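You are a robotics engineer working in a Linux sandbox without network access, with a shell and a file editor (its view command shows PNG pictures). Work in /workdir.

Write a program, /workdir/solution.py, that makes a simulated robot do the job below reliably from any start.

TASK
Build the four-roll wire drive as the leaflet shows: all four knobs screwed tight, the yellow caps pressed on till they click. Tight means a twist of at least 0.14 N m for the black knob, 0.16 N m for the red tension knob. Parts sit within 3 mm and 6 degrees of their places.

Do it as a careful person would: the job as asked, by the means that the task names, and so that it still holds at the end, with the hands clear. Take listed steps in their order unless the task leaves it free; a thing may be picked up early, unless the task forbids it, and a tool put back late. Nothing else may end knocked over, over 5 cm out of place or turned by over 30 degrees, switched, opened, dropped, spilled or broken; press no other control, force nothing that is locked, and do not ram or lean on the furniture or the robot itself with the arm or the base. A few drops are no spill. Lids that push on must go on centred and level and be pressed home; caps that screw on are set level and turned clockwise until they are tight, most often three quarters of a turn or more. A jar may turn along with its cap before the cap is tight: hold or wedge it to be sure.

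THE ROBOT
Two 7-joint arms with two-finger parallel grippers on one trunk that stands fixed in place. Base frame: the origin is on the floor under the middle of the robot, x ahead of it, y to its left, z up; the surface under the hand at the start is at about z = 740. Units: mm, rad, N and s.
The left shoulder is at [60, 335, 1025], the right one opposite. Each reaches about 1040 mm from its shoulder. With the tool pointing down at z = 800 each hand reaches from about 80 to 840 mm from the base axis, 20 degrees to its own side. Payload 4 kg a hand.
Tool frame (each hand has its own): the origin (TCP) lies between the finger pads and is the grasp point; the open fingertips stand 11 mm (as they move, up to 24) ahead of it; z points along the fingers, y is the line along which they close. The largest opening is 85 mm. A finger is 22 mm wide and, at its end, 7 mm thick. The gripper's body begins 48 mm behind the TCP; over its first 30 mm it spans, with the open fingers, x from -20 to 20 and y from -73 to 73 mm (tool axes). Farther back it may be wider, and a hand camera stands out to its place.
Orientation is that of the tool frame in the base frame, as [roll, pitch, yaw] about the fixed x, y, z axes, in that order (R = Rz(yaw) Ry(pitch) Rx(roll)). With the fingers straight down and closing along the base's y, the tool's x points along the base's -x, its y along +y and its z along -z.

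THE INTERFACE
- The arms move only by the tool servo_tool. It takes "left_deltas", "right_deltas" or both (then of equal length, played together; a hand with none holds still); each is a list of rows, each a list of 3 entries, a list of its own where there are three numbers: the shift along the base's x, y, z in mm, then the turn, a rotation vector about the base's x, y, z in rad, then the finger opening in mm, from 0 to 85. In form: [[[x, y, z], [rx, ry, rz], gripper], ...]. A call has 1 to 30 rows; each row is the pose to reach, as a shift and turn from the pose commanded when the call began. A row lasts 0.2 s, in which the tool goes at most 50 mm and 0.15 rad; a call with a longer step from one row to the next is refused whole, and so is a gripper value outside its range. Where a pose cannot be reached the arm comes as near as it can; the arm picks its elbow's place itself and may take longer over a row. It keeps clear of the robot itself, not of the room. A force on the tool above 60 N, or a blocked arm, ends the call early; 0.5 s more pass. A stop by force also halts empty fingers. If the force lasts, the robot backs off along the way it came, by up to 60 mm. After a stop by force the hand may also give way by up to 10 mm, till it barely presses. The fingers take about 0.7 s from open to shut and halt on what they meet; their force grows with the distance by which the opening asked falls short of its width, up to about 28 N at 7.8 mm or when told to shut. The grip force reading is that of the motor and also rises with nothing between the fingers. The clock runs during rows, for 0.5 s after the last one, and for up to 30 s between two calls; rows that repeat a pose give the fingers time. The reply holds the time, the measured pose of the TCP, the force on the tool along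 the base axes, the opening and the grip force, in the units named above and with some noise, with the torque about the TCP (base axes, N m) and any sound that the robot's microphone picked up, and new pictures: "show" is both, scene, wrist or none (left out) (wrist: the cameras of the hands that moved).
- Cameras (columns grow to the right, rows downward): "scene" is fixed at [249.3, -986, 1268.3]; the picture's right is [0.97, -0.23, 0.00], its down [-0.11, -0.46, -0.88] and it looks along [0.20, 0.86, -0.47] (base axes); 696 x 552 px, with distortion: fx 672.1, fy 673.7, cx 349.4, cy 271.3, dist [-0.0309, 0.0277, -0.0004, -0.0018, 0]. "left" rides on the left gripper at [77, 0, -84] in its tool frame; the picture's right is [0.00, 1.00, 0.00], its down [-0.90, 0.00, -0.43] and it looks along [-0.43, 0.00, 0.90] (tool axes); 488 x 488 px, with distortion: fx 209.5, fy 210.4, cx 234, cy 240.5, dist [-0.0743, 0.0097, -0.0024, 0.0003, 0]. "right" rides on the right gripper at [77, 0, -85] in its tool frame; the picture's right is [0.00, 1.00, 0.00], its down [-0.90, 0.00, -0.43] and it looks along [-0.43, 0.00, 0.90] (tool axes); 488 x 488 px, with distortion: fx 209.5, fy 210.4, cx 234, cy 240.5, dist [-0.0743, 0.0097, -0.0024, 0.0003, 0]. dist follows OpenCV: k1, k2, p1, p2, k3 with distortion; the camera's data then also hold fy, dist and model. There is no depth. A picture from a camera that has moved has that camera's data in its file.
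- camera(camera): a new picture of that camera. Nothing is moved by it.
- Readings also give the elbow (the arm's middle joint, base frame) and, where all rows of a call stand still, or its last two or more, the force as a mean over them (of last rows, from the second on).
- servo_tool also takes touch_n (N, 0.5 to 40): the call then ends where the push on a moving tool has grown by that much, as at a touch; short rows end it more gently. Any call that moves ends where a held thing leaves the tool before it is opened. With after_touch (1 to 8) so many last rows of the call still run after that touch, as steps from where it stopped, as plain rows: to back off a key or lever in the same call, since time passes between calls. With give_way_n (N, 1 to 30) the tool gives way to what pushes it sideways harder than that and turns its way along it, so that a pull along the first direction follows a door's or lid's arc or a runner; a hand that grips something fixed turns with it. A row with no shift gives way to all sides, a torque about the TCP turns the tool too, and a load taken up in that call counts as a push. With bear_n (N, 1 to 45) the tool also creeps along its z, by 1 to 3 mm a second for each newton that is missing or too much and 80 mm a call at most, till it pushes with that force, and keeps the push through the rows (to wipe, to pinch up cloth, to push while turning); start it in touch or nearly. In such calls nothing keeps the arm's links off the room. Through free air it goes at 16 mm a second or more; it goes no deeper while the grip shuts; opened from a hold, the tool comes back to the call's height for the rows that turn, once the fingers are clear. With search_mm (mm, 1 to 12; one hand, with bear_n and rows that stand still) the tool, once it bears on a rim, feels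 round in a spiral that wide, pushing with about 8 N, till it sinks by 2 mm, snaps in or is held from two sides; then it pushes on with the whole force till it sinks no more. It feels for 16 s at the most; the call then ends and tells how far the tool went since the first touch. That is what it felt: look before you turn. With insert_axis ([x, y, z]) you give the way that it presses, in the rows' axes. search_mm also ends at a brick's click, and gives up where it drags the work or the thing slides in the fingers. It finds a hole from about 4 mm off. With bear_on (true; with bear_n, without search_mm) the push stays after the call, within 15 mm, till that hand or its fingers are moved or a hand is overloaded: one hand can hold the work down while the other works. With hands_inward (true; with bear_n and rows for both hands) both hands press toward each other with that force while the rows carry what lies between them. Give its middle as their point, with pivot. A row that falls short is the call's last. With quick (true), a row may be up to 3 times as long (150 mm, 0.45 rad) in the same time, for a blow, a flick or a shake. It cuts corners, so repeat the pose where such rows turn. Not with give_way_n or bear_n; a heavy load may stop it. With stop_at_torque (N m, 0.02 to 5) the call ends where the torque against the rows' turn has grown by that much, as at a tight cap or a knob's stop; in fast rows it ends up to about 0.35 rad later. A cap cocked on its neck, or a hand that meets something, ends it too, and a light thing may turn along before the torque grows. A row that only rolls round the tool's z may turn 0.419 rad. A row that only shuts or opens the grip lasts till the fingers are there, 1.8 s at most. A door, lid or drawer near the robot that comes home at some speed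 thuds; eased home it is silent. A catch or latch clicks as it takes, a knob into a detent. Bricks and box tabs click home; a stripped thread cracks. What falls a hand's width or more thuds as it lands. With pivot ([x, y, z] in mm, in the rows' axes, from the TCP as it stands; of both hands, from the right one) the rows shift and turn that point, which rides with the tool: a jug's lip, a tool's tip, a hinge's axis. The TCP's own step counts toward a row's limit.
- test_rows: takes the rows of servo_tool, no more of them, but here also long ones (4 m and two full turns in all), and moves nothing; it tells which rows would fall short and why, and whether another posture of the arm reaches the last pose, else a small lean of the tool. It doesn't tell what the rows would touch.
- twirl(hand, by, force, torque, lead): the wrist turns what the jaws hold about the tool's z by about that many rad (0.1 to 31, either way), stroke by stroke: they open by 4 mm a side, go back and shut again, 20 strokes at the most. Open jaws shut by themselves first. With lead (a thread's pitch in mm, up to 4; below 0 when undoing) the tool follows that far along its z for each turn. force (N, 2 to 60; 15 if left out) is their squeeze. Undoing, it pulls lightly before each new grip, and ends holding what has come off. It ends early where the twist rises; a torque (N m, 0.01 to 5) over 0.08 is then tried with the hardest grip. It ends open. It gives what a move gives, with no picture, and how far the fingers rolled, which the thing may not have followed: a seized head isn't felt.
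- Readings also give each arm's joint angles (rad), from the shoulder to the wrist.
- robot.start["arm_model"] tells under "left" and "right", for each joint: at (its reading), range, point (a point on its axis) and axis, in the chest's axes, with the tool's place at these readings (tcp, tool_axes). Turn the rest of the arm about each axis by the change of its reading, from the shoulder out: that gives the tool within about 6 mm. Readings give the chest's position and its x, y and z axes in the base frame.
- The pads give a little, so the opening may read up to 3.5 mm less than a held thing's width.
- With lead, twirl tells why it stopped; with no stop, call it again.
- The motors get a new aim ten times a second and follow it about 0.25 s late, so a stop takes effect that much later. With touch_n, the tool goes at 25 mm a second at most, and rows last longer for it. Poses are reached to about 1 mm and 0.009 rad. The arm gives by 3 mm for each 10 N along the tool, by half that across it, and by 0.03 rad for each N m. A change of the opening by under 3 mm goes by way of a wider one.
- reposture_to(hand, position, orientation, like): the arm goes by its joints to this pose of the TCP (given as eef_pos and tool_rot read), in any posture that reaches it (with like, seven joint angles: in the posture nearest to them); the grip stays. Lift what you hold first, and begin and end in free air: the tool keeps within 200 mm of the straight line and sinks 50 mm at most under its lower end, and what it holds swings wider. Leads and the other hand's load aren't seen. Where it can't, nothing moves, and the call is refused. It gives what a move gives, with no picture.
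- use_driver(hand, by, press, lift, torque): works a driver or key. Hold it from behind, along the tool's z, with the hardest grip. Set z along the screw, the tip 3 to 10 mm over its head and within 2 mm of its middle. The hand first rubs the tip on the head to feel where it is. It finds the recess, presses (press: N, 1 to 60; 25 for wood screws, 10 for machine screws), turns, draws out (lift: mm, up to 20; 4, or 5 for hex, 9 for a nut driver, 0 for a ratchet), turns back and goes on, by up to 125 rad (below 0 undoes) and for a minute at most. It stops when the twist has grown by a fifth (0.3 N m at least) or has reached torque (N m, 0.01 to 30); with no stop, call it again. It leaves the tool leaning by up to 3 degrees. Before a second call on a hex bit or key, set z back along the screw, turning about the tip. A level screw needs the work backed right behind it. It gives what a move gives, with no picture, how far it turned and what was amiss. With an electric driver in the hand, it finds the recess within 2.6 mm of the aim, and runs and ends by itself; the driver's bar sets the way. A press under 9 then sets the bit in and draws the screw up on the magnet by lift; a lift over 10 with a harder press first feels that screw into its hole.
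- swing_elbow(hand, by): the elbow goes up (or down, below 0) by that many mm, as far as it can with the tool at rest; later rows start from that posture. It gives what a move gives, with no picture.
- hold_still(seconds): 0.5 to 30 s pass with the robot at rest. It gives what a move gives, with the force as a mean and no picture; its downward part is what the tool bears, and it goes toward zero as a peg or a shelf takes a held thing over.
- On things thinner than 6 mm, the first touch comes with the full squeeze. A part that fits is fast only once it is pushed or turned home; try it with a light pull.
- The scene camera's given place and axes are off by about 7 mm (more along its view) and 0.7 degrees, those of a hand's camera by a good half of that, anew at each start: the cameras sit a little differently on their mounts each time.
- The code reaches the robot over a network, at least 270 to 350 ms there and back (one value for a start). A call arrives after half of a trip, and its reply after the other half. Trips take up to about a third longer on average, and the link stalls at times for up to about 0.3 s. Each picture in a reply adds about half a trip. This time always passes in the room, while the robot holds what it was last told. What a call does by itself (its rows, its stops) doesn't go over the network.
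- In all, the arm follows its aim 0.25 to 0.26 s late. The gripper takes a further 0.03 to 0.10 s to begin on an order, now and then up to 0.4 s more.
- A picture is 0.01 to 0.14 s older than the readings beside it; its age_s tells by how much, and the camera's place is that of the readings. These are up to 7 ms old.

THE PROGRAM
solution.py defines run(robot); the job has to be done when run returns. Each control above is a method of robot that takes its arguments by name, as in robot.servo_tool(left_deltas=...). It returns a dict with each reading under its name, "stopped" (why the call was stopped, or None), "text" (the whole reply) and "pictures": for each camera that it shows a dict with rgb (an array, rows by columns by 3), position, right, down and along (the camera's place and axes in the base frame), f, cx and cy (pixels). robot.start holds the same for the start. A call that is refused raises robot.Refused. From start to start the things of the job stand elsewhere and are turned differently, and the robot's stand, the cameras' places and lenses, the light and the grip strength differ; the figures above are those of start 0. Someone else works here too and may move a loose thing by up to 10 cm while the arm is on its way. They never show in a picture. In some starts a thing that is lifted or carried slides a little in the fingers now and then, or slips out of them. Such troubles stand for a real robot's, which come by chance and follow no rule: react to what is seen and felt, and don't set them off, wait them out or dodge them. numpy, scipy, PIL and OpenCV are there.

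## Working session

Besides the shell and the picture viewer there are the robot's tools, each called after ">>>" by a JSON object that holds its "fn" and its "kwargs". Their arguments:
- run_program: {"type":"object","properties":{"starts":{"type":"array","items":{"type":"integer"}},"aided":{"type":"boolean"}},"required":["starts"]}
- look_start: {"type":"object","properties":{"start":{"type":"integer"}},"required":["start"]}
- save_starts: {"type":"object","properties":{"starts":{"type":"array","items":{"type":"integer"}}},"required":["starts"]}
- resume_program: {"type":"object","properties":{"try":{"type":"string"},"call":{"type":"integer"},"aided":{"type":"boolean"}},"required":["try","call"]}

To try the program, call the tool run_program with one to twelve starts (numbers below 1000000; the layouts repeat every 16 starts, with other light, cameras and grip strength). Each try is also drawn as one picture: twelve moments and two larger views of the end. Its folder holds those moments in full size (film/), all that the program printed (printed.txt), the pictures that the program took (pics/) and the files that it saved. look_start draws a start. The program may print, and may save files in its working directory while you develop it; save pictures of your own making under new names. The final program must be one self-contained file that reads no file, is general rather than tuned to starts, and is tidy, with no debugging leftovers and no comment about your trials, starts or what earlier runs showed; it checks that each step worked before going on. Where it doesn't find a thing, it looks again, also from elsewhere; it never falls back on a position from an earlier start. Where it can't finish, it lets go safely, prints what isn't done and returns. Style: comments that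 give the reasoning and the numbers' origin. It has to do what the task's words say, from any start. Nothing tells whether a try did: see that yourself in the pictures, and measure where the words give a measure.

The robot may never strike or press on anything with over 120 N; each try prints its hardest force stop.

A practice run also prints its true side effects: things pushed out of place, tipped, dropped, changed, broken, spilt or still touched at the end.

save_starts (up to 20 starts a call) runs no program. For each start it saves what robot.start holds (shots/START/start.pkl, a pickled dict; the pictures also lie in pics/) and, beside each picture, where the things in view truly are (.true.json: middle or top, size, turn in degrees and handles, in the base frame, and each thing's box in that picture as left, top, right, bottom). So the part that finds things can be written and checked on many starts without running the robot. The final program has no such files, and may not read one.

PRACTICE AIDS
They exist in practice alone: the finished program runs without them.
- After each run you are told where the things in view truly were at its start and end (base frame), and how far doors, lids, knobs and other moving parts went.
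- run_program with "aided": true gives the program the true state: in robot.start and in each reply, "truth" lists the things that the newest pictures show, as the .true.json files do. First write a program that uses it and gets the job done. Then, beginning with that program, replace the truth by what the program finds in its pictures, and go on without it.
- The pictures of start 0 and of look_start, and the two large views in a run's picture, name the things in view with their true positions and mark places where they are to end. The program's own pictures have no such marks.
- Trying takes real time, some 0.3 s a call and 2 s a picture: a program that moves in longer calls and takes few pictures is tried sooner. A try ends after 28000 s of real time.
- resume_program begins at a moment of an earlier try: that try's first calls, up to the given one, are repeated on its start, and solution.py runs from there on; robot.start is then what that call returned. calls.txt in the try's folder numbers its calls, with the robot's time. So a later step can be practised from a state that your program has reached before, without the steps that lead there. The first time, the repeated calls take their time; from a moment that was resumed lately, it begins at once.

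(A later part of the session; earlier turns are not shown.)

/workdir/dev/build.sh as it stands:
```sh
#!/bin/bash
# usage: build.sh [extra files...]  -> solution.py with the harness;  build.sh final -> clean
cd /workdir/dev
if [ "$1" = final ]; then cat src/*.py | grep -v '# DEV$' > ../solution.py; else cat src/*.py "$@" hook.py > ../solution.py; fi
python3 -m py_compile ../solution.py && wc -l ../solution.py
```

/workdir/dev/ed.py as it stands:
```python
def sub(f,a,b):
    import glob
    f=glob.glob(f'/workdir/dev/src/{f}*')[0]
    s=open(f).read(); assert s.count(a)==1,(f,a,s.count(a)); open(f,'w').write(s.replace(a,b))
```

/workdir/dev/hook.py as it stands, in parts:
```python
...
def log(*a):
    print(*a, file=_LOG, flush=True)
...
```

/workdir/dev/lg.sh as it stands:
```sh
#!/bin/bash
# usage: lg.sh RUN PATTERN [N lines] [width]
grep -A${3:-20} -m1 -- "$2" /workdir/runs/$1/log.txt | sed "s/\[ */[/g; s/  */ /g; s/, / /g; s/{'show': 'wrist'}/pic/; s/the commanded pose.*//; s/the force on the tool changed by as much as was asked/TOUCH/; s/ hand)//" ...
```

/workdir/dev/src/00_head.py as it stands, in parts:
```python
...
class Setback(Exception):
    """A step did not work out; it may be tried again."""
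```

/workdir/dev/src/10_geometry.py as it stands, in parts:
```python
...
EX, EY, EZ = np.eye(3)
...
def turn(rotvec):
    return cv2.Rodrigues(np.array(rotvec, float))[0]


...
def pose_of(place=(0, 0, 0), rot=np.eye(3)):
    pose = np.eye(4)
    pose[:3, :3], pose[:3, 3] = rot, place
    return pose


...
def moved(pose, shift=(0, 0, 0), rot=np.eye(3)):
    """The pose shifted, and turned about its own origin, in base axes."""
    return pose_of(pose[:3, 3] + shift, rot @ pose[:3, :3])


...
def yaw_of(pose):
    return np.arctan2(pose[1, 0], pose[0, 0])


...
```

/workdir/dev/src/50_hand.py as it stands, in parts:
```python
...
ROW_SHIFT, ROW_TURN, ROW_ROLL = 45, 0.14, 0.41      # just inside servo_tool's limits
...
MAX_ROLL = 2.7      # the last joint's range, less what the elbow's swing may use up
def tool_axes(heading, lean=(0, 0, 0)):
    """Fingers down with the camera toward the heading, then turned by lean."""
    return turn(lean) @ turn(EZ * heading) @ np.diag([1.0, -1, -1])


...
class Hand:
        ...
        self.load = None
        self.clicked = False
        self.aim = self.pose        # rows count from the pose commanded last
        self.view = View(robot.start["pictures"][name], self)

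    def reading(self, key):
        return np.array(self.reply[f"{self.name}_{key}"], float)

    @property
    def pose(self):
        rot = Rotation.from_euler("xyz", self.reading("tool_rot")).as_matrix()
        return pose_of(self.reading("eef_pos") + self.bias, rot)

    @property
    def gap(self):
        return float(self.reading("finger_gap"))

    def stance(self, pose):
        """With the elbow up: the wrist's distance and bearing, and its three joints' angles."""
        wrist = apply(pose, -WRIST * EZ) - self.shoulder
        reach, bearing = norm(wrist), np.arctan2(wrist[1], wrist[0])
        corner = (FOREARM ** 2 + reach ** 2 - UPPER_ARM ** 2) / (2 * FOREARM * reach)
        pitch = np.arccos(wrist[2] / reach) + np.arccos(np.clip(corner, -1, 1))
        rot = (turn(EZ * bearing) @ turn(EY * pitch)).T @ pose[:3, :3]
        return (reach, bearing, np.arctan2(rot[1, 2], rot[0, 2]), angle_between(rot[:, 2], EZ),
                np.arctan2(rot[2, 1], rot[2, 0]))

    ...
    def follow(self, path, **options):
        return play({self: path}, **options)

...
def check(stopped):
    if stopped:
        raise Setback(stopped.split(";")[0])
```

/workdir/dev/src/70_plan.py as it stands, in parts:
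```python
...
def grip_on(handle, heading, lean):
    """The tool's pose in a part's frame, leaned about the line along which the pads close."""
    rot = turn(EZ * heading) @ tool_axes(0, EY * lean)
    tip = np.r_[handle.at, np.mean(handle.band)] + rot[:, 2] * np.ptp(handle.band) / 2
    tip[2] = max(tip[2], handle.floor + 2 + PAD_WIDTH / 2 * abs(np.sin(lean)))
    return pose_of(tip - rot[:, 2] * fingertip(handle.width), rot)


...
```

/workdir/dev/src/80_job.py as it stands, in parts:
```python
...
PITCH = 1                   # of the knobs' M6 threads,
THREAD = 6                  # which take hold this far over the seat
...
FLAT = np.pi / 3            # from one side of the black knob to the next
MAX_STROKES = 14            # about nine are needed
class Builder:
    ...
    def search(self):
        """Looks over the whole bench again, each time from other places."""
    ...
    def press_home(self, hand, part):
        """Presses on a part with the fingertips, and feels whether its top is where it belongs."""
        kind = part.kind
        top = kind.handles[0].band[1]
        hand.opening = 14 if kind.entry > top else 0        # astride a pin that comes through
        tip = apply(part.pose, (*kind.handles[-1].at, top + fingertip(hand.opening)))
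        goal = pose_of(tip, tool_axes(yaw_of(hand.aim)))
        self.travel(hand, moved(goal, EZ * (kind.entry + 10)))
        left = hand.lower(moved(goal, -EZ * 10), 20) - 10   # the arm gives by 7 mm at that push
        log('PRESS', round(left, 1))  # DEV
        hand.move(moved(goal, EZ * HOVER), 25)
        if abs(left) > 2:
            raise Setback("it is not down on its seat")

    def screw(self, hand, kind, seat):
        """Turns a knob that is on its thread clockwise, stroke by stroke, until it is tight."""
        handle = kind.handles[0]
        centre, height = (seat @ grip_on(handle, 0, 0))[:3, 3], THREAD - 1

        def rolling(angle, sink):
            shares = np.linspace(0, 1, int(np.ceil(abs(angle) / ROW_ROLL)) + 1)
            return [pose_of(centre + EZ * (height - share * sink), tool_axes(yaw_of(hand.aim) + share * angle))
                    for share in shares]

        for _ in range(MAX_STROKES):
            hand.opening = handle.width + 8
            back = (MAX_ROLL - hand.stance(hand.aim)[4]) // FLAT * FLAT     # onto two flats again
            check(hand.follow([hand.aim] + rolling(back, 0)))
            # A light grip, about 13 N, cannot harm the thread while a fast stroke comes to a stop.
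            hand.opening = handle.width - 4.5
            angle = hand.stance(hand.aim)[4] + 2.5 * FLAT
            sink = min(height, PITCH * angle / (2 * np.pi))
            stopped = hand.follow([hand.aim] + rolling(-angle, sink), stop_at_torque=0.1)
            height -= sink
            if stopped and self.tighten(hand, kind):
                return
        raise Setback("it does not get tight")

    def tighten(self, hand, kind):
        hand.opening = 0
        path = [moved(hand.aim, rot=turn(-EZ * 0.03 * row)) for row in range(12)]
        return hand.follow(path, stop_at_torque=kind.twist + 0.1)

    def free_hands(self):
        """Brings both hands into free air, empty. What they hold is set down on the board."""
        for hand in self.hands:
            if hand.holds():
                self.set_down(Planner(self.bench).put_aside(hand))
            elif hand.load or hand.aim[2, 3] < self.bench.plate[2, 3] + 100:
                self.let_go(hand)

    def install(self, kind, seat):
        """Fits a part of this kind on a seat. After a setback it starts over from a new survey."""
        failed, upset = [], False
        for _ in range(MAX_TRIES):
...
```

>>> {"fn": "run_program", "kwargs": {"starts": [15,13,4,12], "aided": true}}

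```text
start 15: the program ran to its end; ended at 417 s after 139 calls; force stops 0; side effects: none; picture: runs/009_start15/film.png
truly, at the start (base frame, mm): brass pinion middle [588.0, -297.0, 756.0], turned 121.0 degrees; white wire guide middle [646.0, -152.0, 768.0], turned -158.0 degrees; white gear middle [547.0, 207.0, 756.0], turned 165.0 degrees; grooved drive roll middle [639.0, 271.0, 756.0], turned 150.0 degrees; pressure arm middle [375.0, 190.0, 767.0], turned -168.0 degrees; black pressure roll middle [432.0, -24.0, 756.0], turned 55.0 degrees; brass wire guide middle [396.0, 148.0, 768.0], turned 15.0 degrees; white gear middle [759.0, -362.0, 746.0], turned 143.0 degrees; grooved drive roll middle [486.0, -280.0, 756.0], turned -178.0 degrees; pressure arm middle [517.0, -494.0, 767.0], turned 128.0 degrees; black pressure roll middle [374.0, -156.0, 756.0], turned -34.0 degrees; brass wire guide middle [325.0, -144.0, 758.0], turned 91.0 degrees; black knob middle [532.0, 56.0, 762.0], turned -92.0 degrees; yellow axle cap middle [628.0, 110.0, 758.0], turned 120.0 degrees; red tension knob middle [697.0, 50.0, 751.0], turned 94.0 degrees; black knob middle [464.0, -338.0, 762.0], turned 108.0 degrees
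truly, at the end (base frame, mm): brass pinion middle [588.0, -297.0, 756.0], turned 121.0 degrees; white wire guide middle [646.0, -152.0, 768.0], turned -158.0 degrees; white gear middle [524.0, -64.0, 806.0], turned 120.0 degrees; grooved drive roll middle [524.0, -64.0, 818.0], turned 90.0 degrees; pressure arm middle [566.0, -51.0, 817.0], turned 90.0 degrees; black pressure roll middle [432.0, -24.0, 756.0], turned 55.0 degrees; brass wire guide middle [396.0, 148.0, 768.0], turned 15.0 degrees; white gear middle [759.0, -362.0, 746.0], turned 143.0 degrees; grooved drive roll middle [486.0, -280.0, 756.0], turned -178.0 degrees; pressure arm middle [516.0, -494.0, 767.0], turned 128.0 degrees; black pressure roll middle [374.0, -156.0, 756.0], turned -34.0 degrees; brass wire guide middle [325.0, -144.0, 758.0], turned 91.0 degrees; black knob middle [525.0, -64.0, 836.0], turned -42.0 degrees; yellow axle cap middle [628.0, 110.0, 758.0], turned 120.0 degrees; red tension knob middle [566.0, -5.0, 835.0], turned 16.0 degrees; black knob middle [464.0, -338.0, 762.0], turned 108.0 degrees

start 13: the program ran to its end; ended at 113 s after 28 calls; force stops 0; side effects: none; picture: runs/009_start13/film.png
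truly, at the start (base frame, mm): brass pinion middle [458.0, -62.0, 756.0], turned 93.0 degrees; white wire guide middle [397.0, 208.0, 768.0], turned -105.0 degrees; white gear middle [698.0, 147.0, 756.0], turned 38.0 degrees; grooved drive roll middle [373.0, 6.0, 751.0], turned -57.0 degrees; pressure arm middle [729.0, 291.0, 766.0], turned 0.0 degrees; black pressure roll middle [547.0, 260.0, 756.0], turned -46.0 degrees; brass wire guide middle [459.0, 177.0, 768.0], turned 118.0 degrees; white gear middle [689.0, -73.0, 756.0], turned 178.0 degrees; grooved drive roll middle [658.0, -362.0, 756.0], turned 149.0 degrees; pressure arm middle [677.0, -287.0, 767.0], turned -157.0 degrees; black pressure roll middle [383.0, -325.0, 753.0], turned 147.0 degrees; brass wire guide middle [423.0, 146.0, 768.0], turned 16.0 degrees; black knob middle [747.0, 49.0, 753.0], turned 89.0 degrees; yellow axle cap middle [601.0, 378.0, 748.0], turned -165.0 degrees; red tension knob middle [593.0, 127.0, 773.0], turned 80.0 degrees; black knob middle [468.0, -171.0, 762.0], turned -119.0 degrees
truly, at the end (base frame, mm): brass pinion middle [458.0, -62.0, 756.0], turned 93.0 degrees; white wire guide middle [397.0, 208.0, 768.0], turned -105.0 degrees; white gear middle [574.0, -15.0, 806.0], turned 11.0 degrees; grooved drive roll middle [373.0, 6.0, 751.0], turned -57.0 degrees; pressure arm middle [614.0, -1.0, 817.0], turned 90.0 degrees; black pressure roll middle [547.0, 260.0, 756.0], turned -46.0 degrees; brass wire guide middle [459.0, 177.0, 768.0], turned 118.0 degrees; white gear middle [689.0, -73.0, 756.0], turned 178.0 degrees; grooved drive roll middle [658.0, -362.0, 756.0], turned 149.0 degrees; pressure arm middle [677.0, -287.0, 767.0], turned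 -157.0 degrees; black pressure roll middle [383.0, -325.0, 753.0], turned 147.0 degrees; brass wire guide middle [423.0, 146.0, 768.0], turned 16.0 degrees; black knob middle [747.0, 49.0, 753.0], turned 89.0 degrees; yellow axle cap middle [601.0, 378.0, 748.0], turned -165.0 degrees; red tension knob middle [593.0, 127.0, 773.0], turned 80.0 degrees; black knob middle [468.0, -171.0, 762.0], turned -119.0 degrees
Traceback (most recent call last):
  File "solution.py", line 1663, in run
    try: _run(PROXY)
         ~~~~^^^^^^^
  File "solution.py", line 1616, in run
    b.press_home(min(b.hands, key=lambda h: h.aim[2, 3]), b.bench.fitted[-1])
    ~~~~~~~~~~~~^^^^^^^^^^^^^^^^^^^^^^^^^^^^^^^^^^^^^^^^^^^^^^^^^^^^^^^^^^^^^
  File "solution.py", line 1522, in press_home
    raise Setback("it is not down on its seat")
<run_path>.Setback: it is not down on its seat

start 4: the program ran to its end; ended at 453 s after 151 calls; force stops 0; side effects: none; picture: runs/009_start4/film.png
truly, at the start (base frame, mm): brass pinion middle [386.0, -193.0, 755.0], turned -152.0 degrees; white wire guide middle [372.0, -108.0, 758.0], turned 46.0 degrees; white gear middle [582.0, 343.0, 756.0], turned 66.0 degrees; grooved drive roll middle [702.0, 157.0, 756.0], turned -145.0 degrees; pressure arm middle [511.0, 302.0, 767.0], turned 73.0 degrees; black pressure roll middle [379.0, 312.0, 752.0], turned -129.0 degrees; brass wire guide middle [472.0, -109.0, 768.0], turned 82.0 degrees; white gear middle [697.0, -55.0, 756.0], turned 151.0 degrees; grooved drive roll middle [446.0, -34.0, 756.0], turned -154.0 degrees; pressure arm middle [649.0, -255.0, 767.0], turned -90.0 degrees; black pressure roll middle [667.0, -361.0, 752.0], turned -37.0 degrees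; brass wire guide middle [415.0, 26.0, 768.0], turned -179.0 degrees; black knob middle [771.0, 299.0, 752.0], turned -132.0 degrees; yellow axle cap middle [700.0, 379.0, 758.0], turned -107.0 degrees; red tension knob middle [658.0, 467.0, 763.0], turned -38.0 degrees; black knob middle [747.0, -165.0, 753.0], turned -86.0 degrees
truly, at the end (base frame, mm): brass pinion middle [385.0, -193.0, 754.0], turned -154.0 degrees; white wire guide middle [372.0, -108.0, 758.0], turned 46.0 degrees; white gear middle [574.0, 85.0, 806.0], turned 21.0 degrees; grooved drive roll middle [574.0, 85.0, 818.0], turned -114.0 degrees; pressure arm middle [615.0, 100.0, 817.0], turned 90.0 degrees; black pressure roll middle [379.0, 312.0, 752.0], turned -130.0 degrees; brass wire guide middle [472.0, -109.0, 768.0], turned 82.0 degrees; white gear middle [697.0, -55.0, 756.0], turned 151.0 degrees; grooved drive roll middle [446.0, -34.0, 756.0], turned -154.0 degrees; pressure arm middle [649.0, -255.0, 767.0], turned -90.0 degrees; black pressure roll middle [667.0, -361.0, 752.0], turned -37.0 degrees; brass wire guide middle [415.0, 26.0, 768.0], turned -179.0 degrees; black knob middle [574.0, 85.0, 836.0], turned 73.0 degrees; yellow axle cap middle [700.0, 379.0, 758.0], turned -107.0 degrees; red tension knob middle [615.0, 144.0, 835.0], turned -6.0 degrees; black knob middle [747.0, -165.0, 753.0], turned -86.0 degrees

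start 12: the program ran to its end; ended at 376 s after 127 calls; force stops 0; side effects: none; picture: runs/009_start12/film.png
truly, at the start (base frame, mm): brass pinion middle [371.0, 64.0, 756.0], turned -36.0 degrees; white wire guide middle [584.0, -298.0, 768.0], turned 93.0 degrees; white gear middle [628.0, 127.0, 756.0], turned -45.0 degrees; grooved drive roll middle [490.0, 315.0, 756.0], turned 70.0 degrees; pressure arm middle [596.0, 298.0, 767.0], turned 36.0 degrees; black pressure roll middle [382.0, 293.0, 756.0], turned -24.0 degrees; brass wire guide middle [487.0, 205.0, 768.0], turned -83.0 degrees; white gear middle [584.0, -361.0, 756.0], turned 76.0 degrees; grooved drive roll middle [628.0, -129.0, 756.0], turned 3.0 degrees; pressure arm middle [391.0, -424.0, 767.0], turned 5.0 degrees; black pressure roll middle [479.0, -286.0, 756.0], turned 144.0 degrees; brass wire guide middle [685.0, -349.0, 758.0], turned 10.0 degrees; black knob middle [466.0, 102.0, 762.0], turned -105.0 degrees; yellow axle cap middle [660.0, -37.0, 758.0], turned 154.0 degrees; red tension knob middle [448.0, 150.0, 773.0], turned -170.0 degrees; black knob middle [426.0, -77.0, 762.0], turned 85.0 degrees
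truly, at the end (base frame, mm): brass pinion middle [371.0, 64.0, 756.0], turned -36.0 degrees; white wire guide middle [584.0, -298.0, 768.0], turned 93.0 degrees; white gear middle [524.0, -15.0, 806.0], turned -67.0 degrees; grooved drive roll middle [525.0, -14.0, 818.0], turned 115.0 degrees; pressure arm middle [565.0, 0.0, 817.0], turned 90.0 degrees; black pressure roll middle [382.0, 293.0, 756.0], turned -24.0 degrees; brass wire guide middle [487.0, 205.0, 768.0], turned -83.0 degrees; white gear middle [584.0, -361.0, 756.0], turned 76.0 degrees; grooved drive roll middle [628.0, -129.0, 756.0], turned 3.0 degrees; pressure arm middle [391.0, -424.0, 767.0], turned 5.0 degrees; black pressure roll middle [479.0, -286.0, 756.0], turned 144.0 degrees; brass wire guide middle [685.0, -349.0, 758.0], turned 10.0 degrees; black knob middle [524.0, -14.0, 836.0], turned -65.0 degrees; yellow axle cap middle [660.0, -37.0, 758.0], turned 154.0 degrees; red tension knob middle [565.0, 45.0, 835.0], turned -177.0 degrees; black knob middle [426.0, -77.0, 762.0], turned 85.0 degrees
```

```bash
cd /workdir; for s in 15 4 12; do echo == $s; grep -h '^TQ' runs/009_start$s/log.txt | python3 -c "
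import sys,re
o={}
for l in sys.stdin:
    m=re.match(r'TQ (.*?) (-?[\d.]+) \[(.*?)\] ([\d.]+) (.*) (\w+)',l)
    y=re.findall(r'\], (-?[\d.]+)\)',m.group(5))
    o.setdefault(m.group(1),[]).append('%s:%d%s%s'%(m.group(2),-100*float(m.group(3).split()[2]),'(%d)'%float(y[0]) if y and len(o.get(m.group(1),[]))%4==1 else '','CRACK' if m.group(6)=='True' else ''))
for k,v in o.items(): print(k,' '.join(v))
"; done; grep -h 'PRESS\|placed\|heard\|SETB' runs/009_start*/log.txt | cut -c1-150; dev/lg.sh 009_start13 'placed rise.*arm' 8; dev/lg.sh 009_start15 "'bear_n': 6" 22 150
```

```text
== 15
black knob 0.01:-16 0.033:-13(-31) 0.047:-19 0.071:-18 0.091:-20 0.109:-24(-35) 0.13:-27 0.149:-24 0.167:-26 0.188:-24(-38) 0.209:-24 0.228:-28 0.249:-25 0.267:-28(-42) 0.324:-28 0.385:-28 0.446:-26 0.505:-19(-42) 0.568:-18 0.631:-12 0.697:-8 0.75:-15(-42)
red tension knob 0.016:-10 0.03:-13(31) 0.056:-10 0.07:-14 0.094:-11 0.108:-11(27) 0.135:-13 0.149:-17 0.171:-17 0.192:-23(22) 0.21:-21 0.231:-24 0.248:-22 0.271:-18(19) 0.327:-27 0.386:-19 0.451:-19 0.514:-13(17) 0.569:-19 0.632:-20 0.69:-21 0.749:-22(16)
== 4
black knob 0.013:-19 0.03:-19(86) 0.054:-16 0.075:-18 0.088:-18 0.112:-19(82) 0.129:-21 0.15:-16 0.173:-21 0.19:-24(78) 0.212:-21 0.232:-22 0.252:-20 0.271:-24(74) 0.325:-49 0.383:-44 0.449:-36 0.51:-35(73) 0.573:-27 0.634:-20 0.695:-15 0.753:-21(73)
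red tension knob 0.016:-12 0.038:-13(19) 0.056:-7 0.077:-13 0.101:-14 0.117:-10(15) 0.136:-10 0.162:-15 0.178:-18 0.194:-13(11) 0.216:-17 0.239:-22 0.253:-13 0.276:-21(6) 0.333:-21 0.393:-34 0.454:-35 0.51:-37(-4) 0.571:-32 0.632:-19 0.696:-21 0.757:-22(-6)
== 12
black knob 0.019:-5 0.036:-3(-41) 0.059:-9 0.078:-6 0.097:-10 0.116:-9(-45) 0.139:-7 0.157:-11 0.183:-14 0.197:-10(-50) 0.218:-19 0.24:-15 0.258:-17 0.272:-15(-54) 0.338:-26 0.398:-23 0.459:-21 0.51:-41(-66) 0.569:-46 0.631:-42 0.696:-36 0.752:-34(-66)
red tension knob 0.015:-8 0.038:-7(-154) 0.056:-8 0.078:-10 0.094:-14 0.12:-13(-159) 0.136:-16 0.159:-16 0.172:-18 0.199:-21(-163) 0.213:-17 0.234:-15 0.256:-17 0.274:-25(-167) 0.331:-27 0.394:-23 0.45:-26 0.509:-40(-175) 0.574:-31 0.636:-23 0.698:-16 0.752:-31(-177)
placed rise -0.6 0.90 0.48 TRUE gear d=[ 0.5 -1.4 -0.2] tilt 0 yaw -75.0
PRESS 0.2
placed rise 0.9 0.97 0.72 TRUE arm d=[ 0.7  0.  -0.2] tilt 0 yaw 90.0
PRESS -0.5
placed rise -0.7 0.97 0.50 TRUE roll d=[ 1.5 -0.4 -0.2] tilt 0 yaw 115.0
placed rise -2.4 0.92 0.35 TRUE knob d=[ 0.5 -0.4 -0.2] tilt 0 yaw -65.0
PRESS 0.3
placed rise -1.0 0.91 0.75 TRUE knob d=[ 0.7 -0.5 -0.2] tilt 0 yaw -177.0
placed rise 0.8 0.92 0.45 TRUE gear d=[ 0.3  0.6 -0.3] tilt 0 yaw 11.0
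PRESS 0.1
placed rise -0.8 0.97 0.54 TRUE arm d=[ 0.4  0.1 -0.3] tilt 0 yaw 90.0
PRESS -2.8
placed rise 0.2 0.91 0.55 TRUE gear d=[-0.6  0.2  0.2] tilt 0 yaw 120.0
PRESS 0.4
placed rise -0.7 0.97 0.79 TRUE arm d=[-0.5  0.7  0.2] tilt 0 yaw 90.0
PRESS -0.1
placed rise -0.1 0.97 0.60 TRUE roll d=[-0.6  0.2  0.2] tilt 0 yaw 91.0
placed rise 0.6 0.85 0.72 TRUE knob d=[0.4 0.2 0.2] tilt 0 yaw -42.0
PRESS 0.6
placed rise -0.8 0.96 0.87 TRUE knob d=[0.5 1.2 0.2] tilt 0 yaw 16.0
placed rise 0.4 0.88 0.56 TRUE gear d=[-0.1  0.3  0.1] tilt 0 yaw 20.0
PRESS 0.4
placed rise 0.4 0.98 0.67 TRUE arm d=[0.  0.8 0.1] tilt 0 yaw 90.0
PRESS 0.1
placed rise -1.0 0.98 0.47 TRUE roll d=[0.9 0.3 0.1] tilt 0 yaw -114.0
placed rise -0.3 0.90 0.63 TRUE knob d=[0.9 0.3 0.1] tilt 0 yaw 73.0
PRESS 0.6
placed rise -0.8 0.92 0.74 TRUE knob d=[-0.   0.3  0.1] tilt 0 yaw -6.0
placed rise -0.8 0.97 0.54 TRUE arm d=[0.4 0.1 -0.3] tilt 0 yaw 90.0
 26 106.4s/183 L 5 [613.6 -14.2 869.3] F [-0.1 -0.8 0.2] Tz 0.01 g 14.5 0.0 j [0.5 0.9 -0.4 1.3 -1.9] 
 27 110.4s/191 L 13 {'touch_n': 20} [617.0 -15.6 833.6] F [-1.6 1.2 10.9] Tz 0.01 g 30.7 2.0 j [0.4 0.9 -0.4 1.3 -1.9] 
PRESS -2.8
 28 112.6s/196 L 4 [614.8 -15.2 880.4] F [0.0 -0.9 -0.4] Tz -0.02 g 14.5 0.1 j [0.4 0.8 -0.4 1.4 -1.9] 
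Traceback (most recent call last):
 File "solution.py" line 1663 in run
 try: _run(PROXY)
 ~~~~^^^^^^^
light stop [([525.0 -65.0 837.0] -30.0)]
 55 210.1s/409 R 1 [524.5 -65.0 856.6] F [-0.61 0.3 0.07] Tz -0.16 g 26.4 21.3 j [0.1 1.5 -0.1 1.0 0.4] 
 56 211.2s/412 R 1 [524.5 -64.9 856.6] F [0.6 0.0 0.2] Tz 0.16 g 26.4 20.4 j [0.1 1.5 -0.1 1.0 0.4] 
TQ black knob 0.01 [-0.01 -0.03 0.16] 26.4 [([525.0 -65.0 837.0] -30.0)] False
 57 212.2s/418 R 1 pic [524.5 -64.9 856.6] F [0.5 -0.1 -1.1] Tz 0.13 g 26.4 21.0 j [0.1 1.5 -0.1 1.0 0.3] 
TQ black knob 0.033 [0. 0.01 0.13] 26.4 [([525.0 -65.0 837.0] -31.0)] False
 58 213.3s/422 R 1 [524.5 -64.9 856.6] F [-0.7 -0.5 0.0] Tz 0.19 g 26.4 20.6 j [0.1 1.5 -0.1 1.0 0.3] 
TQ black knob 0.047 [-0.01 0.01 0.19] 26.4 [([525.0 -65.0 837.0] -32.0)] False
```

```bash
cd /workdir/dev; python3 - <<'E'
from ed import sub
s=open('src/80_job.py').read()
i=s.index('    def screw(self'); j=s.index('    def free_hands')
s=s[:i]+'''    def screw(self, hand, kind, seat):
        """Turns a knob that is on its thread clockwise, stroke by stroke, until it is tight."""
        handle = kind.handles[0]
        centre, height = (seat @ grip_on(handle, 0, 0))[:3, 3], THREAD - 1

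        def roll(opening, angle, sink=0, **options):
            hand.opening = opening
            path = [pose_of(centre + EZ * (height - share * sink),
                            tool_axes(yaw_of(hand.aim) + share * angle))
                    for share in np.linspace(0, 1, int(np.ceil(abs(angle) / ROW_ROLL)) + 1)]
            return hand.follow([hand.aim] + path, **options)

        def wind_up(limit):     # by whole flats, so that the pads meet two of them again
            check(roll(handle.width + 8, (limit - hand.roll) // FLAT * FLAT))

        for _ in range(MAX_STROKES):
            wind_up(MAX_ROLL)
            angle = hand.roll + 2.5 * FLAT
            sink = min(height, PITCH * angle / (2 * np.pi))
            # A light grip, about 12 N, cannot harm the thread while a fast stroke comes to a stop.
            stopped = roll(handle.width - 4.5, -angle, sink, stop_at_torque=0.1)
            height -= sink
            if stopped:
                wind_up(FLAT)
                if self.tighten(hand, kind.twist):
                    return
        raise Setback("it does not get tight")

    def tighten(self, hand, needed):
        """Turns on in small steps with the hardest grip. True if the twist reached what is needed.

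        The twist is read at rest. It grows by about 0.02 N m a step, and one
        reading is good to 0.025 N m, so several are averaged. With a weak grip
        the pads begin to slip at about 0.21 N m.
        """
        hand.opening, twists = 0, []
        hand.follow([hand.aim])
        for step in range(16):
            hand.follow([moved(hand.aim, rot=turn(-EZ * 0.05))])
            twists.append(hand.reading("wrist_torque")[2])
            log('twists', np.round(twists, 2)) if step == 15 or step >= 2 and np.mean(twists[-3:]) > needed + 0.08 or step == 5 and np.mean(twists) < 0.04 else None  # DEV
            if step >= 2 and np.mean(twists[-3:]) > needed + 0.08:
                return True
            if step == 5 and np.mean(twists) < 0.04:    # it still runs free
                return False
        return np.convolve(twists, np.full(5, 0.2)).max() > needed + 0.02

'''+s[j:]
open('src/80_job.py','w').write(s)
sub('80','tool_axes(yaw_of(hand.aim)))\n        self.travel','tool_axes(yaw_of(self.bench.plate)))\n        self.travel')
sub('50','''    def stance(self, pose):''','''    @property
    def roll(self):
        return self.stance(self.aim)[4]

    def stance(self, pose):''')
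E
./build.sh; cat > sm.py <<'E'
import sys,re,glob
for run in sys.argv[1:]:
  for d in sorted(glob.glob(f'/workdir/runs/{run}*')):
    print('==',d.split('/')[-1]); cur=''; last=''
    for l in open(d+'/log.txt'):
        l=re.sub(r' +',' ',l.rstrip().replace('[ ','[').replace('np.float64',''))
        if l.startswith(' ') and l.split()[0].isdigit(): last=' '.join(l.split()[:2])
        if l.startswith('====='): cur=' '.join(l.split('[')[0].split()[1:])
        m=re.search(r'd=\[(.*?)\]',l); off=m and max(abs(float(x)) for x in m.group(1).split())>2 and cur.split()[-1] in l
        w=l.split()[0] if l.split() else ''
        show=off or w in('SETBACK','PRESS','REFUSED','Traceback','STRAY') or 'Error' in l or 'SLID' in l or 'heard' in l and 'snap' not in l or w=='left' and float(l.split()[1])>2.5 or w=='stock' and not l.endswith('18 []') or 'out of reach' in l or w=='placed' and (abs(float(l.split()[2]))>2 or float(l.split()[4])<0.4)
        if w=='twists': v=l.split('[')[1].strip(']').split(); print('  tw',len(v),*v[-3:],end='')
        if w=='final' and '-f' in sys.argv: print(l.replace('(','').replace(')',''))
        if show: print(' ',last.split('/')[0],cur,'|',l[:170])
    print('  END',last)
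E
```

```text
1665 ../solution.py
```

>>> {"fn": "run_program", "kwargs": {"starts": [48,17,18,19,21,22,29,30], "aided": true}}

```text
start 48: the program ran to its end; ended at 843 s after 259 calls; force stops 0; side effects: none; picture: runs/010_start48/film.png
truly, at the start (base frame, mm): brass pinion middle [378.0, -41.0, 756.0], turned 178.0 degrees; white wire guide middle [410.0, 99.0, 768.0], turned 102.0 degrees; white gear middle [589.0, 196.0, 756.0], turned 36.0 degrees; grooved drive roll middle [372.0, -144.0, 756.0], turned 147.0 degrees; pressure arm middle [561.0, 310.0, 767.0], turned 71.0 degrees; black pressure roll middle [274.0, 91.0, 751.0], turned -29.0 degrees; brass wire guide middle [372.0, 321.0, 768.0], turned -176.0 degrees; white gear middle [459.0, -495.0, 746.0], turned 171.0 degrees; grooved drive roll middle [546.0, -342.0, 756.0], turned 87.0 degrees; pressure arm middle [572.0, -478.0, 763.0], turned -151.0 degrees; black pressure roll middle [440.0, -397.0, 756.0], turned -8.0 degrees; brass wire guide middle [295.0, -303.0, 768.0], turned 177.0 degrees; black knob middle [300.0, 206.0, 762.0], turned -150.0 degrees; yellow axle cap middle [264.0, -99.0, 748.0], turned -125.0 degrees; red tension knob middle [330.0, 72.0, 773.0], turned 109.0 degrees; black knob middle [272.0, -199.0, 753.0], turned 90.0 degrees
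truly, at the end (base frame, mm): brass pinion middle [461.0, -60.0, 806.0], turned 119.0 degrees; white wire guide middle [495.0, -60.0, 818.0], turned 90.0 degrees; white gear middle [474.0, -15.0, 806.0], turned 7.0 degrees; grooved drive roll middle [475.0, -15.0, 818.0], turned 102.0 degrees; pressure arm middle [515.0, -1.0, 817.0], turned 90.0 degrees; black pressure roll middle [515.0, -15.0, 818.0], turned -49.0 degrees; brass wire guide middle [495.0, 22.0, 818.0], turned -90.0 degrees; white gear middle [475.0, -105.0, 806.0], turned -144.0 degrees; grooved drive roll middle [475.0, -105.0, 818.0], turned 132.0 degrees; pressure arm middle [515.0, -119.0, 817.0], turned -90.0 degrees; black pressure roll middle [514.0, -105.0, 818.0], turned 8.0 degrees; brass wire guide middle [495.0, -142.0, 818.0], turned 90.0 degrees; black knob middle [475.0, -15.0, 836.0], turned -107.0 degrees; yellow axle cap middle [515.0, -15.0, 832.0], turned -140.0 degrees; red tension knob middle [516.0, 44.0, 835.0], turned 122.0 degrees; black knob middle [474.0, -105.0, 836.0], turned 93.0 degrees

start 17: the program ran to its end; ended at 896 s after 267 calls; force stops 0; side effects: none; picture: runs/010_start17/film.png
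truly, at the start (base frame, mm): brass pinion middle [353.0, -153.0, 756.0], turned -117.0 degrees; white wire guide middle [385.0, -379.0, 768.0], turned 45.0 degrees; white gear middle [655.0, 326.0, 746.0], turned -94.0 degrees; grooved drive roll middle [424.0, 243.0, 756.0], turned -139.0 degrees; pressure arm middle [514.0, 78.0, 767.0], turned 170.0 degrees; black pressure roll middle [370.0, 122.0, 756.0], turned -114.0 degrees; brass wire guide middle [414.0, 66.0, 768.0], turned 152.0 degrees; white gear middle [641.0, -279.0, 756.0], turned 110.0 degrees; grooved drive roll middle [414.0, -288.0, 756.0], turned -20.0 degrees; pressure arm middle [445.0, -508.0, 766.0], turned 87.0 degrees; black pressure roll middle [506.0, -549.0, 746.0], turned 47.0 degrees; brass wire guide middle [554.0, -455.0, 768.0], turned 162.0 degrees; black knob middle [365.0, 190.0, 762.0], turned -164.0 degrees; yellow axle cap middle [667.0, -154.0, 758.0], turned 65.0 degrees; red tension knob middle [515.0, 129.0, 773.0], turned -20.0 degrees; black knob middle [408.0, -191.0, 762.0], turned -85.0 degrees
truly, at the end (base frame, mm): brass pinion middle [511.0, -110.0, 806.0], turned -147.0 degrees; white wire guide middle [545.0, -111.0, 818.0], turned 90.0 degrees; white gear middle [524.0, -65.0, 806.0], turned -138.0 degrees; grooved drive roll middle [525.0, -65.0, 818.0], turned -125.0 degrees; pressure arm middle [565.0, -51.0, 817.0], turned 89.0 degrees; black pressure roll middle [565.0, -66.0, 818.0], turned -162.0 degrees; brass wire guide middle [545.0, -29.0, 818.0], turned 90.0 degrees; white gear middle [524.0, -155.0, 806.0], turned 126.0 degrees; grooved drive roll middle [524.0, -155.0, 818.0], turned 10.0 degrees; pressure arm middle [564.0, -170.0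, 817.0], turned -90.0 degrees; black pressure roll middle [565.0, -156.0, 818.0], turned 105.0 degrees; brass wire guide middle [544.0, -193.0, 818.0], turned 90.0 degrees; black knob middle [525.0, -65.0, 837.0], turned -80.0 degrees; yellow axle cap middle [565.0, -65.0, 832.0], turned 80.0 degrees; red tension knob middle [566.0, -6.0, 835.0], turned -26.0 degrees; black knob middle [524.0, -155.0, 836.0], turned -61.0 degrees
white gear: the fingers did not close on it as they should

start 18: the program ran to its end; ended at 624 s after 118 calls; force stops 0; side effects: none; picture: runs/010_start18/film.png
truly, at the start (base frame, mm): brass pinion middle [423.0, -232.0, 756.0], turned 41.0 degrees; white wire guide middle [672.0, 175.0, 768.0], turned -73.0 degrees; white gear middle [444.0, 158.0, 756.0], turned 88.0 degrees; grooved drive roll middle [381.0, 95.0, 753.0], turned -102.0 degrees; pressure arm middle [589.0, 243.0, 767.0], turned 88.0 degrees; black pressure roll middle [446.0, 79.0, 756.0], turned 173.0 degrees; brass wire guide middle [492.0, 101.0, 768.0], turned 164.0 degrees; white gear middle [655.0, -238.0, 756.0], turned 33.0 degrees; grooved drive roll middle [568.0, -195.0, 756.0], turned 91.0 degrees; pressure arm middle [704.0, -346.0, 767.0], turned -178.0 degrees; black pressure roll middle [491.0, -344.0, 756.0], turned -41.0 degrees; brass wire guide middle [597.0, -375.0, 758.0], turned 132.0 degrees; black knob middle [666.0, 255.0, 762.0], turned -80.0 degrees; yellow axle cap middle [601.0, 362.0, 758.0], turned -88.0 degrees; red tension knob middle [361.0, 244.0, 763.0], turned -130.0 degrees; black knob middle [574.0, -267.0, 762.0], turned 26.0 degrees
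truly, at the end (base frame, mm): brass pinion middle [423.0, -232.0, 756.0], turned 41.0 degrees; white wire guide middle [672.0, 175.0, 768.0], turned -73.0 degrees; white gear middle [575.0, 85.0, 806.0], turned 118.0 degrees; grooved drive roll middle [381.0, 95.0, 753.0], turned -102.0 degrees; pressure arm middle [589.0, 243.0, 767.0], turned 88.0 degrees; black pressure roll middle [446.0, 79.0, 756.0], turned 173.0 degrees; brass wire guide middle [492.0, 101.0, 768.0], turned 164.0 degrees; white gear middle [655.0, -238.0, 756.0], turned 33.0 degrees; grooved drive roll middle [568.0, -195.0, 756.0], turned 91.0 degrees; pressure arm middle [704.0, -346.0, 767.0], turned -179.0 degrees; black pressure roll middle [491.0, -344.0, 756.0], turned -41.0 degrees; brass wire guide middle [597.0, -375.0, 758.0], turned 132.0 degrees; black knob middle [666.0, 255.0, 762.0], turned -80.0 degrees; yellow axle cap middle [601.0, 362.0, 758.0], turned -88.0 degrees; red tension knob middle [361.0, 244.0, 763.0], turned -130.0 degrees; black knob middle [574.0, -267.0, 762.0], turned 26.0 degrees
white gear: none is in sight
white gear: none is in sight
white gear: none is in sight
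white gear: none is in sight
white gear: none is in sight
white gear: none is in sight
white gear: none is in sight
white gear: none is in sight
white gear: none is in sight
white gear: none is in sight
white gear: none is in sight
white gear: none is in sight
Traceback (most recent call last):
  File "solution.py", line 1662, in run
    try: _run(PROXY)
         ~~~~^^^^^^^
  File "solution.py", line 1612, in run
    builder.install(kind, builder.bench.plate @ seat)
    ~~~~~~~~~~~~~~~^^^^^^^^^^^^^^^^^^^^^^^^^^^^^^^^^^
  File "solution.py", line 1604, in install
    raise Setback(f"the {kind.name} could not be fitted")
<run_path>.Setback: the white gear could not be fitted

start 19: the program ran to its end; ended at 905 s after 268 calls; force stops 0; side effects: none; picture: runs/010_start19/film.png
truly, at the start (base frame, mm): brass pinion middle [457.0, 220.0, 756.0], turned 171.0 degrees; white wire guide middle [389.0, -376.0, 768.0], turned -147.0 degrees; white gear middle [578.0, 60.0, 756.0], turned -179.0 degrees; grooved drive roll middle [524.0, 207.0, 756.0], turned -137.0 degrees; pressure arm middle [626.0, 122.0, 767.0], turned 173.0 degrees; black pressure roll middle [420.0, 71.0, 756.0], turned -88.0 degrees; brass wire guide middle [664.0, 193.0, 768.0], turned -64.0 degrees; white gear middle [659.0, -134.0, 756.0], turned 79.0 degrees; grooved drive roll middle [626.0, -598.0, 746.0], turned 48.0 degrees; pressure arm middle [383.0, -518.0, 767.0], turned 160.0 degrees; black pressure roll middle [374.0, -236.0, 756.0], turned -109.0 degrees; brass wire guide middle [452.0, -327.0, 768.0], turned -16.0 degrees; black knob middle [312.0, 134.0, 753.0], turned 78.0 degrees; yellow axle cap middle [445.0, -157.0, 758.0], turned 164.0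 degrees; red tension knob middle [666.0, 8.0, 773.0], turned -157.0 degrees; black knob middle [318.0, -338.0, 752.0], turned 166.0 degrees
truly, at the end (base frame, mm): brass pinion middle [511.0, -160.0, 806.0], turned 109.0 degrees; white wire guide middle [545.0, -160.0, 818.0], turned -90.0 degrees; white gear middle [524.0, -115.0, 806.0], turned 151.0 degrees; grooved drive roll middle [525.0, -115.0, 818.0], turned 179.0 degrees; pressure arm middle [565.0, -101.0, 817.0], turned 90.0 degrees; black pressure roll middle [565.0, -115.0, 818.0], turned -136.0 degrees; brass wire guide middle [544.0, -78.0, 818.0], turned -90.0 degrees; white gear middle [524.0, -204.0, 806.0], turned 81.0 degrees; grooved drive roll middle [525.0, -205.0, 818.0], turned 106.0 degrees; pressure arm middle [565.0, -219.0, 817.0], turned -90.0 degrees; black pressure roll middle [565.0, -205.0, 818.0], turned -135.0 degrees; brass wire guide middle [545.0, -242.0, 818.0], turned -90.0 degrees; black knob middle [524.0, -115.0, 836.0], turned 157.0 degrees; yellow axle cap middle [565.0, -115.0, 832.0], turned 164.0 degrees; red tension knob middle [565.0, -56.0, 835.0], turned 178.0 degrees; black knob middle [524.0, -205.0, 836.0], turned -155.0 degrees

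start 21: the program ran to its end; ended at 872 s after 268 calls; force stops 0; side effects: none; picture: runs/010_start21/film.png
truly, at the start (base frame, mm): brass pinion middle [553.0, 37.0, 756.0], turned 51.0 degrees; white wire guide middle [263.0, -230.0, 768.0], turned 110.0 degrees; white gear middle [576.0, 261.0, 754.0], turned 132.0 degrees; grooved drive roll middle [246.0, 311.0, 756.0], turned 38.0 degrees; pressure arm middle [525.0, 407.0, 764.0], turned 106.0 degrees; black pressure roll middle [391.0, 396.0, 751.0], turned -94.0 degrees; brass wire guide middle [425.0, 155.0, 768.0], turned -108.0 degrees; white gear middle [324.0, -221.0, 756.0], turned 58.0 degrees; grooved drive roll middle [406.0, -433.0, 746.0], turned 66.0 degrees; pressure arm middle [491.0, -379.0, 767.0], turned 54.0 degrees; black pressure roll middle [324.0, -365.0, 756.0], turned 88.0 degrees; brass wire guide middle [252.0, -68.0, 768.0], turned -117.0 degrees; black knob middle [593.0, -27.0, 753.0], turned -92.0 degrees; yellow axle cap middle [279.0, -9.0, 758.0], turned 17.0 degrees; red tension knob middle [418.0, 338.0, 773.0], turned -167.0 degrees; black knob middle [403.0, -241.0, 762.0], turned -163.0 degrees
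truly, at the end (base frame, mm): brass pinion middle [411.0, -10.0, 806.0], turned 66.0 degrees; white wire guide middle [444.0, -10.0, 818.0], turned 90.0 degrees; white gear middle [424.0, 35.0, 806.0], turned 76.0 degrees; grooved drive roll middle [424.0, 35.0, 818.0], turned 8.0 degrees; pressure arm middle [464.0, 50.0, 817.0], turned 90.0 degrees; black pressure roll middle [464.0, 36.0, 818.0], turned -51.0 degrees; brass wire guide middle [444.0, 72.0, 818.0], turned -90.0 degrees; white gear middle [424.0, -55.0, 806.0], turned 88.0 degrees; grooved drive roll middle [425.0, -55.0, 818.0], turned 81.0 degrees; pressure arm middle [465.0, -68.0, 817.0], turned -90.0 degrees; black pressure roll middle [464.0, -55.0, 818.0], turned 105.0 degrees; brass wire guide middle [444.0, -92.0, 818.0], turned -90.0 degrees; black knob middle [424.0, 35.0, 836.0], turned -160.0 degrees; yellow axle cap middle [465.0, -55.0, 832.0], turned 32.0 degrees; red tension knob middle [465.0, 95.0, 835.0], turned -140.0 degrees; black knob middle [424.0, -55.0, 837.0], turned -130.0 degrees
black pressure roll: it is no longer where it was seen

start 22: the program ran to its end; ended at 878 s after 242 calls; force stops 0; side effects: none; picture: runs/010_start22/film.png
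truly, at the start (base frame, mm): brass pinion middle [247.0, -243.0, 756.0], turned -26.0 degrees; white wire guide middle [221.0, -187.0, 758.0], turned -90.0 degrees; white gear middle [382.0, 188.0, 756.0], turned 68.0 degrees; grooved drive roll middle [526.0, 265.0, 756.0], turned 81.0 degrees; pressure arm middle [579.0, 352.0, 766.0], turned -160.0 degrees; black pressure roll middle [384.0, 261.0, 756.0], turned 29.0 degrees; brass wire guide middle [261.0, -126.0, 768.0], turned 35.0 degrees; white gear middle [455.0, -187.0, 756.0], turned 16.0 degrees; grooved drive roll middle [543.0, -77.0, 756.0], turned 116.0 degrees; pressure arm middle [317.0, -234.0, 767.0], turned 71.0 degrees; black pressure roll middle [449.0, -456.0, 746.0], turned -109.0 degrees; brass wire guide middle [310.0, -13.0, 768.0], turned -120.0 degrees; black knob middle [216.0, 134.0, 752.0], turned -137.0 degrees; yellow axle cap middle [432.0, 309.0, 758.0], turned -88.0 degrees; red tension knob middle [288.0, 144.0, 773.0], turned 106.0 degrees; black knob middle [587.0, -259.0, 752.0], turned -121.0 degrees
truly, at the end (base frame, mm): brass pinion middle [410.0, -9.0, 806.0], turned -73.0 degrees; white wire guide middle [444.0, -9.0, 818.0], turned -90.0 degrees; white gear middle [424.0, 37.0, 806.0], turned 53.0 degrees; grooved drive roll middle [424.0, 36.0, 818.0], turned 126.0 degrees; pressure arm middle [464.0, 50.0, 817.0], turned 90.0 degrees; black pressure roll middle [464.0, 36.0, 818.0], turned -14.0 degrees; brass wire guide middle [444.0, -91.0, 818.0], turned 90.0 degrees; white gear middle [424.0, -53.0, 806.0], turned 45.0 degrees; grooved drive roll middle [424.0, -54.0, 818.0], turned 176.0 degrees; pressure arm middle [465.0, -67.0, 817.0], turned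 -90.0 degrees; black pressure roll middle [464.0, -53.0, 818.0], turned -65.0 degrees; brass wire guide middle [444.0, 73.0, 818.0], turned -90.0 degrees; black knob middle [424.0, 36.0, 836.0], turned -24.0 degrees; yellow axle cap middle [464.0, 36.0, 832.0], turned -132.0 degrees; red tension knob middle [464.0, 95.0, 835.0], turned 136.0 degrees; black knob middle [424.0, -54.0, 836.0], turned -78.0 degrees
white gear: it is no longer where it was seen

start 29: the program ran to its end; ended at 929 s after 283 calls; force stops 0; side effects: none; picture: runs/010_start29/film.png
truly, at the start (base frame, mm): brass pinion middle [458.0, -62.0, 756.0], turned 93.0 degrees; white wire guide middle [397.0, 208.0, 768.0], turned -105.0 degrees; white gear middle [698.0, 147.0, 756.0], turned 38.0 degrees; grooved drive roll middle [373.0, 6.0, 751.0], turned -57.0 degrees; pressure arm middle [729.0, 291.0, 766.0], turned 0.0 degrees; black pressure roll middle [547.0, 260.0, 756.0], turned -46.0 degrees; brass wire guide middle [459.0, 177.0, 768.0], turned 118.0 degrees; white gear middle [689.0, -73.0, 756.0], turned 178.0 degrees; grooved drive roll middle [658.0, -362.0, 756.0], turned 149.0 degrees; pressure arm middle [677.0, -287.0, 767.0], turned -157.0 degrees; black pressure roll middle [383.0, -325.0, 753.0], turned 147.0 degrees; brass wire guide middle [423.0, 146.0, 768.0], turned 16.0 degrees; black knob middle [747.0, 50.0, 753.0], turned 89.0 degrees; yellow axle cap middle [601.0, 378.0, 748.0], turned -165.0 degrees; red tension knob middle [593.0, 127.0, 773.0], turned 80.0 degrees; black knob middle [468.0, -171.0, 762.0], turned -119.0 degrees
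truly, at the end (base frame, mm): brass pinion middle [561.0, -60.0, 806.0], turned 76.0 degrees; white wire guide middle [595.0, -59.0, 818.0], turned -90.0 degrees; white gear middle [575.0, -15.0, 806.0], turned 69.0 degrees; grooved drive roll middle [574.0, -15.0, 818.0], turned -61.0 degrees; pressure arm middle [615.0, 0.0, 817.0], turned 90.0 degrees; black pressure roll middle [615.0, -14.0, 818.0], turned -92.0 degrees; brass wire guide middle [595.0, 22.0, 818.0], turned 90.0 degrees; white gear middle [575.0, -105.0, 806.0], turned 103.0 degrees; grooved drive roll middle [575.0, -105.0, 818.0], turned 119.0 degrees; pressure arm middle [616.0, -119.0, 817.0], turned -90.0 degrees; black pressure roll middle [615.0, -105.0, 818.0], turned 148.0 degrees; brass wire guide middle [595.0, -141.0, 818.0], turned 90.0 degrees; black knob middle [575.0, -15.0, 836.0], turned 77.0 degrees; yellow axle cap middle [615.0, -14.0, 832.0], turned -64.0 degrees; red tension knob middle [615.0, 44.0, 835.0], turned 63.0 degrees; black knob middle [575.0, -105.0, 836.0], turned -73.0 degrees

start 30: the program ran to its end; ended at 847 s after 264 calls; force stops 0; side effects: none; picture: runs/010_start30/film.png
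truly, at the start (base frame, mm): brass pinion middle [277.0, 210.0, 756.0], turned -103.0 degrees; white wire guide middle [229.0, -72.0, 758.0], turned -112.0 degrees; white gear middle [419.0, 429.0, 746.0], turned 164.0 degrees; grooved drive roll middle [535.0, 373.0, 756.0], turned -11.0 degrees; pressure arm middle [287.0, 324.0, 767.0], turned -7.0 degrees; black pressure roll middle [516.0, 151.0, 756.0], turned -87.0 degrees; brass wire guide middle [365.0, 199.0, 768.0], turned 25.0 degrees; white gear middle [365.0, -359.0, 756.0], turned -117.0 degrees; grooved drive roll middle [476.0, -199.0, 756.0], turned -153.0 degrees; pressure arm middle [466.0, -370.0, 767.0], turned 149.0 degrees; black pressure roll middle [252.0, -227.0, 756.0], turned -61.0 degrees; brass wire guide middle [343.0, 89.0, 768.0], turned -34.0 degrees; black knob middle [215.0, 145.0, 752.0], turned -152.0 degrees; yellow axle cap middle [518.0, 83.0, 758.0], turned 125.0 degrees; red tension knob middle [408.0, 320.0, 773.0], turned -172.0 degrees; black knob middle [216.0, -149.0, 753.0], turned -85.0 degrees
truly, at the end (base frame, mm): brass pinion middle [411.0, -10.0, 806.0], turned -136.0 degrees; white wire guide middle [446.0, -10.0, 818.0], turned -90.0 degrees; white gear middle [425.0, 35.0, 806.0], turned 105.0 degrees; grooved drive roll middle [425.0, 35.0, 818.0], turned -73.0 degrees; pressure arm middle [466.0, 49.0, 817.0], turned 90.0 degrees; black pressure roll middle [465.0, 34.0, 818.0], turned -15.0 degrees; brass wire guide middle [446.0, 73.0, 818.0], turned 90.0 degrees; white gear middle [424.0, -55.0, 806.0], turned -73.0 degrees; grooved drive roll middle [425.0, -55.0, 818.0], turned -136.0 degrees; pressure arm middle [465.0, -68.0, 817.0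], turned -90.0 degrees; black pressure roll middle [465.0, -54.0, 818.0], turned -44.0 degrees; brass wire guide middle [445.0, -91.0, 818.0], turned -90.0 degrees; black knob middle [425.0, 35.0, 836.0], turned -42.0 degrees; yellow axle cap middle [465.0, 35.0, 832.0], turned 125.0 degrees; red tension knob middle [466.0, 94.0, 835.0], turned -160.0 degrees; black knob middle [425.0, -55.0, 836.0], turned 162.0 degrees
```

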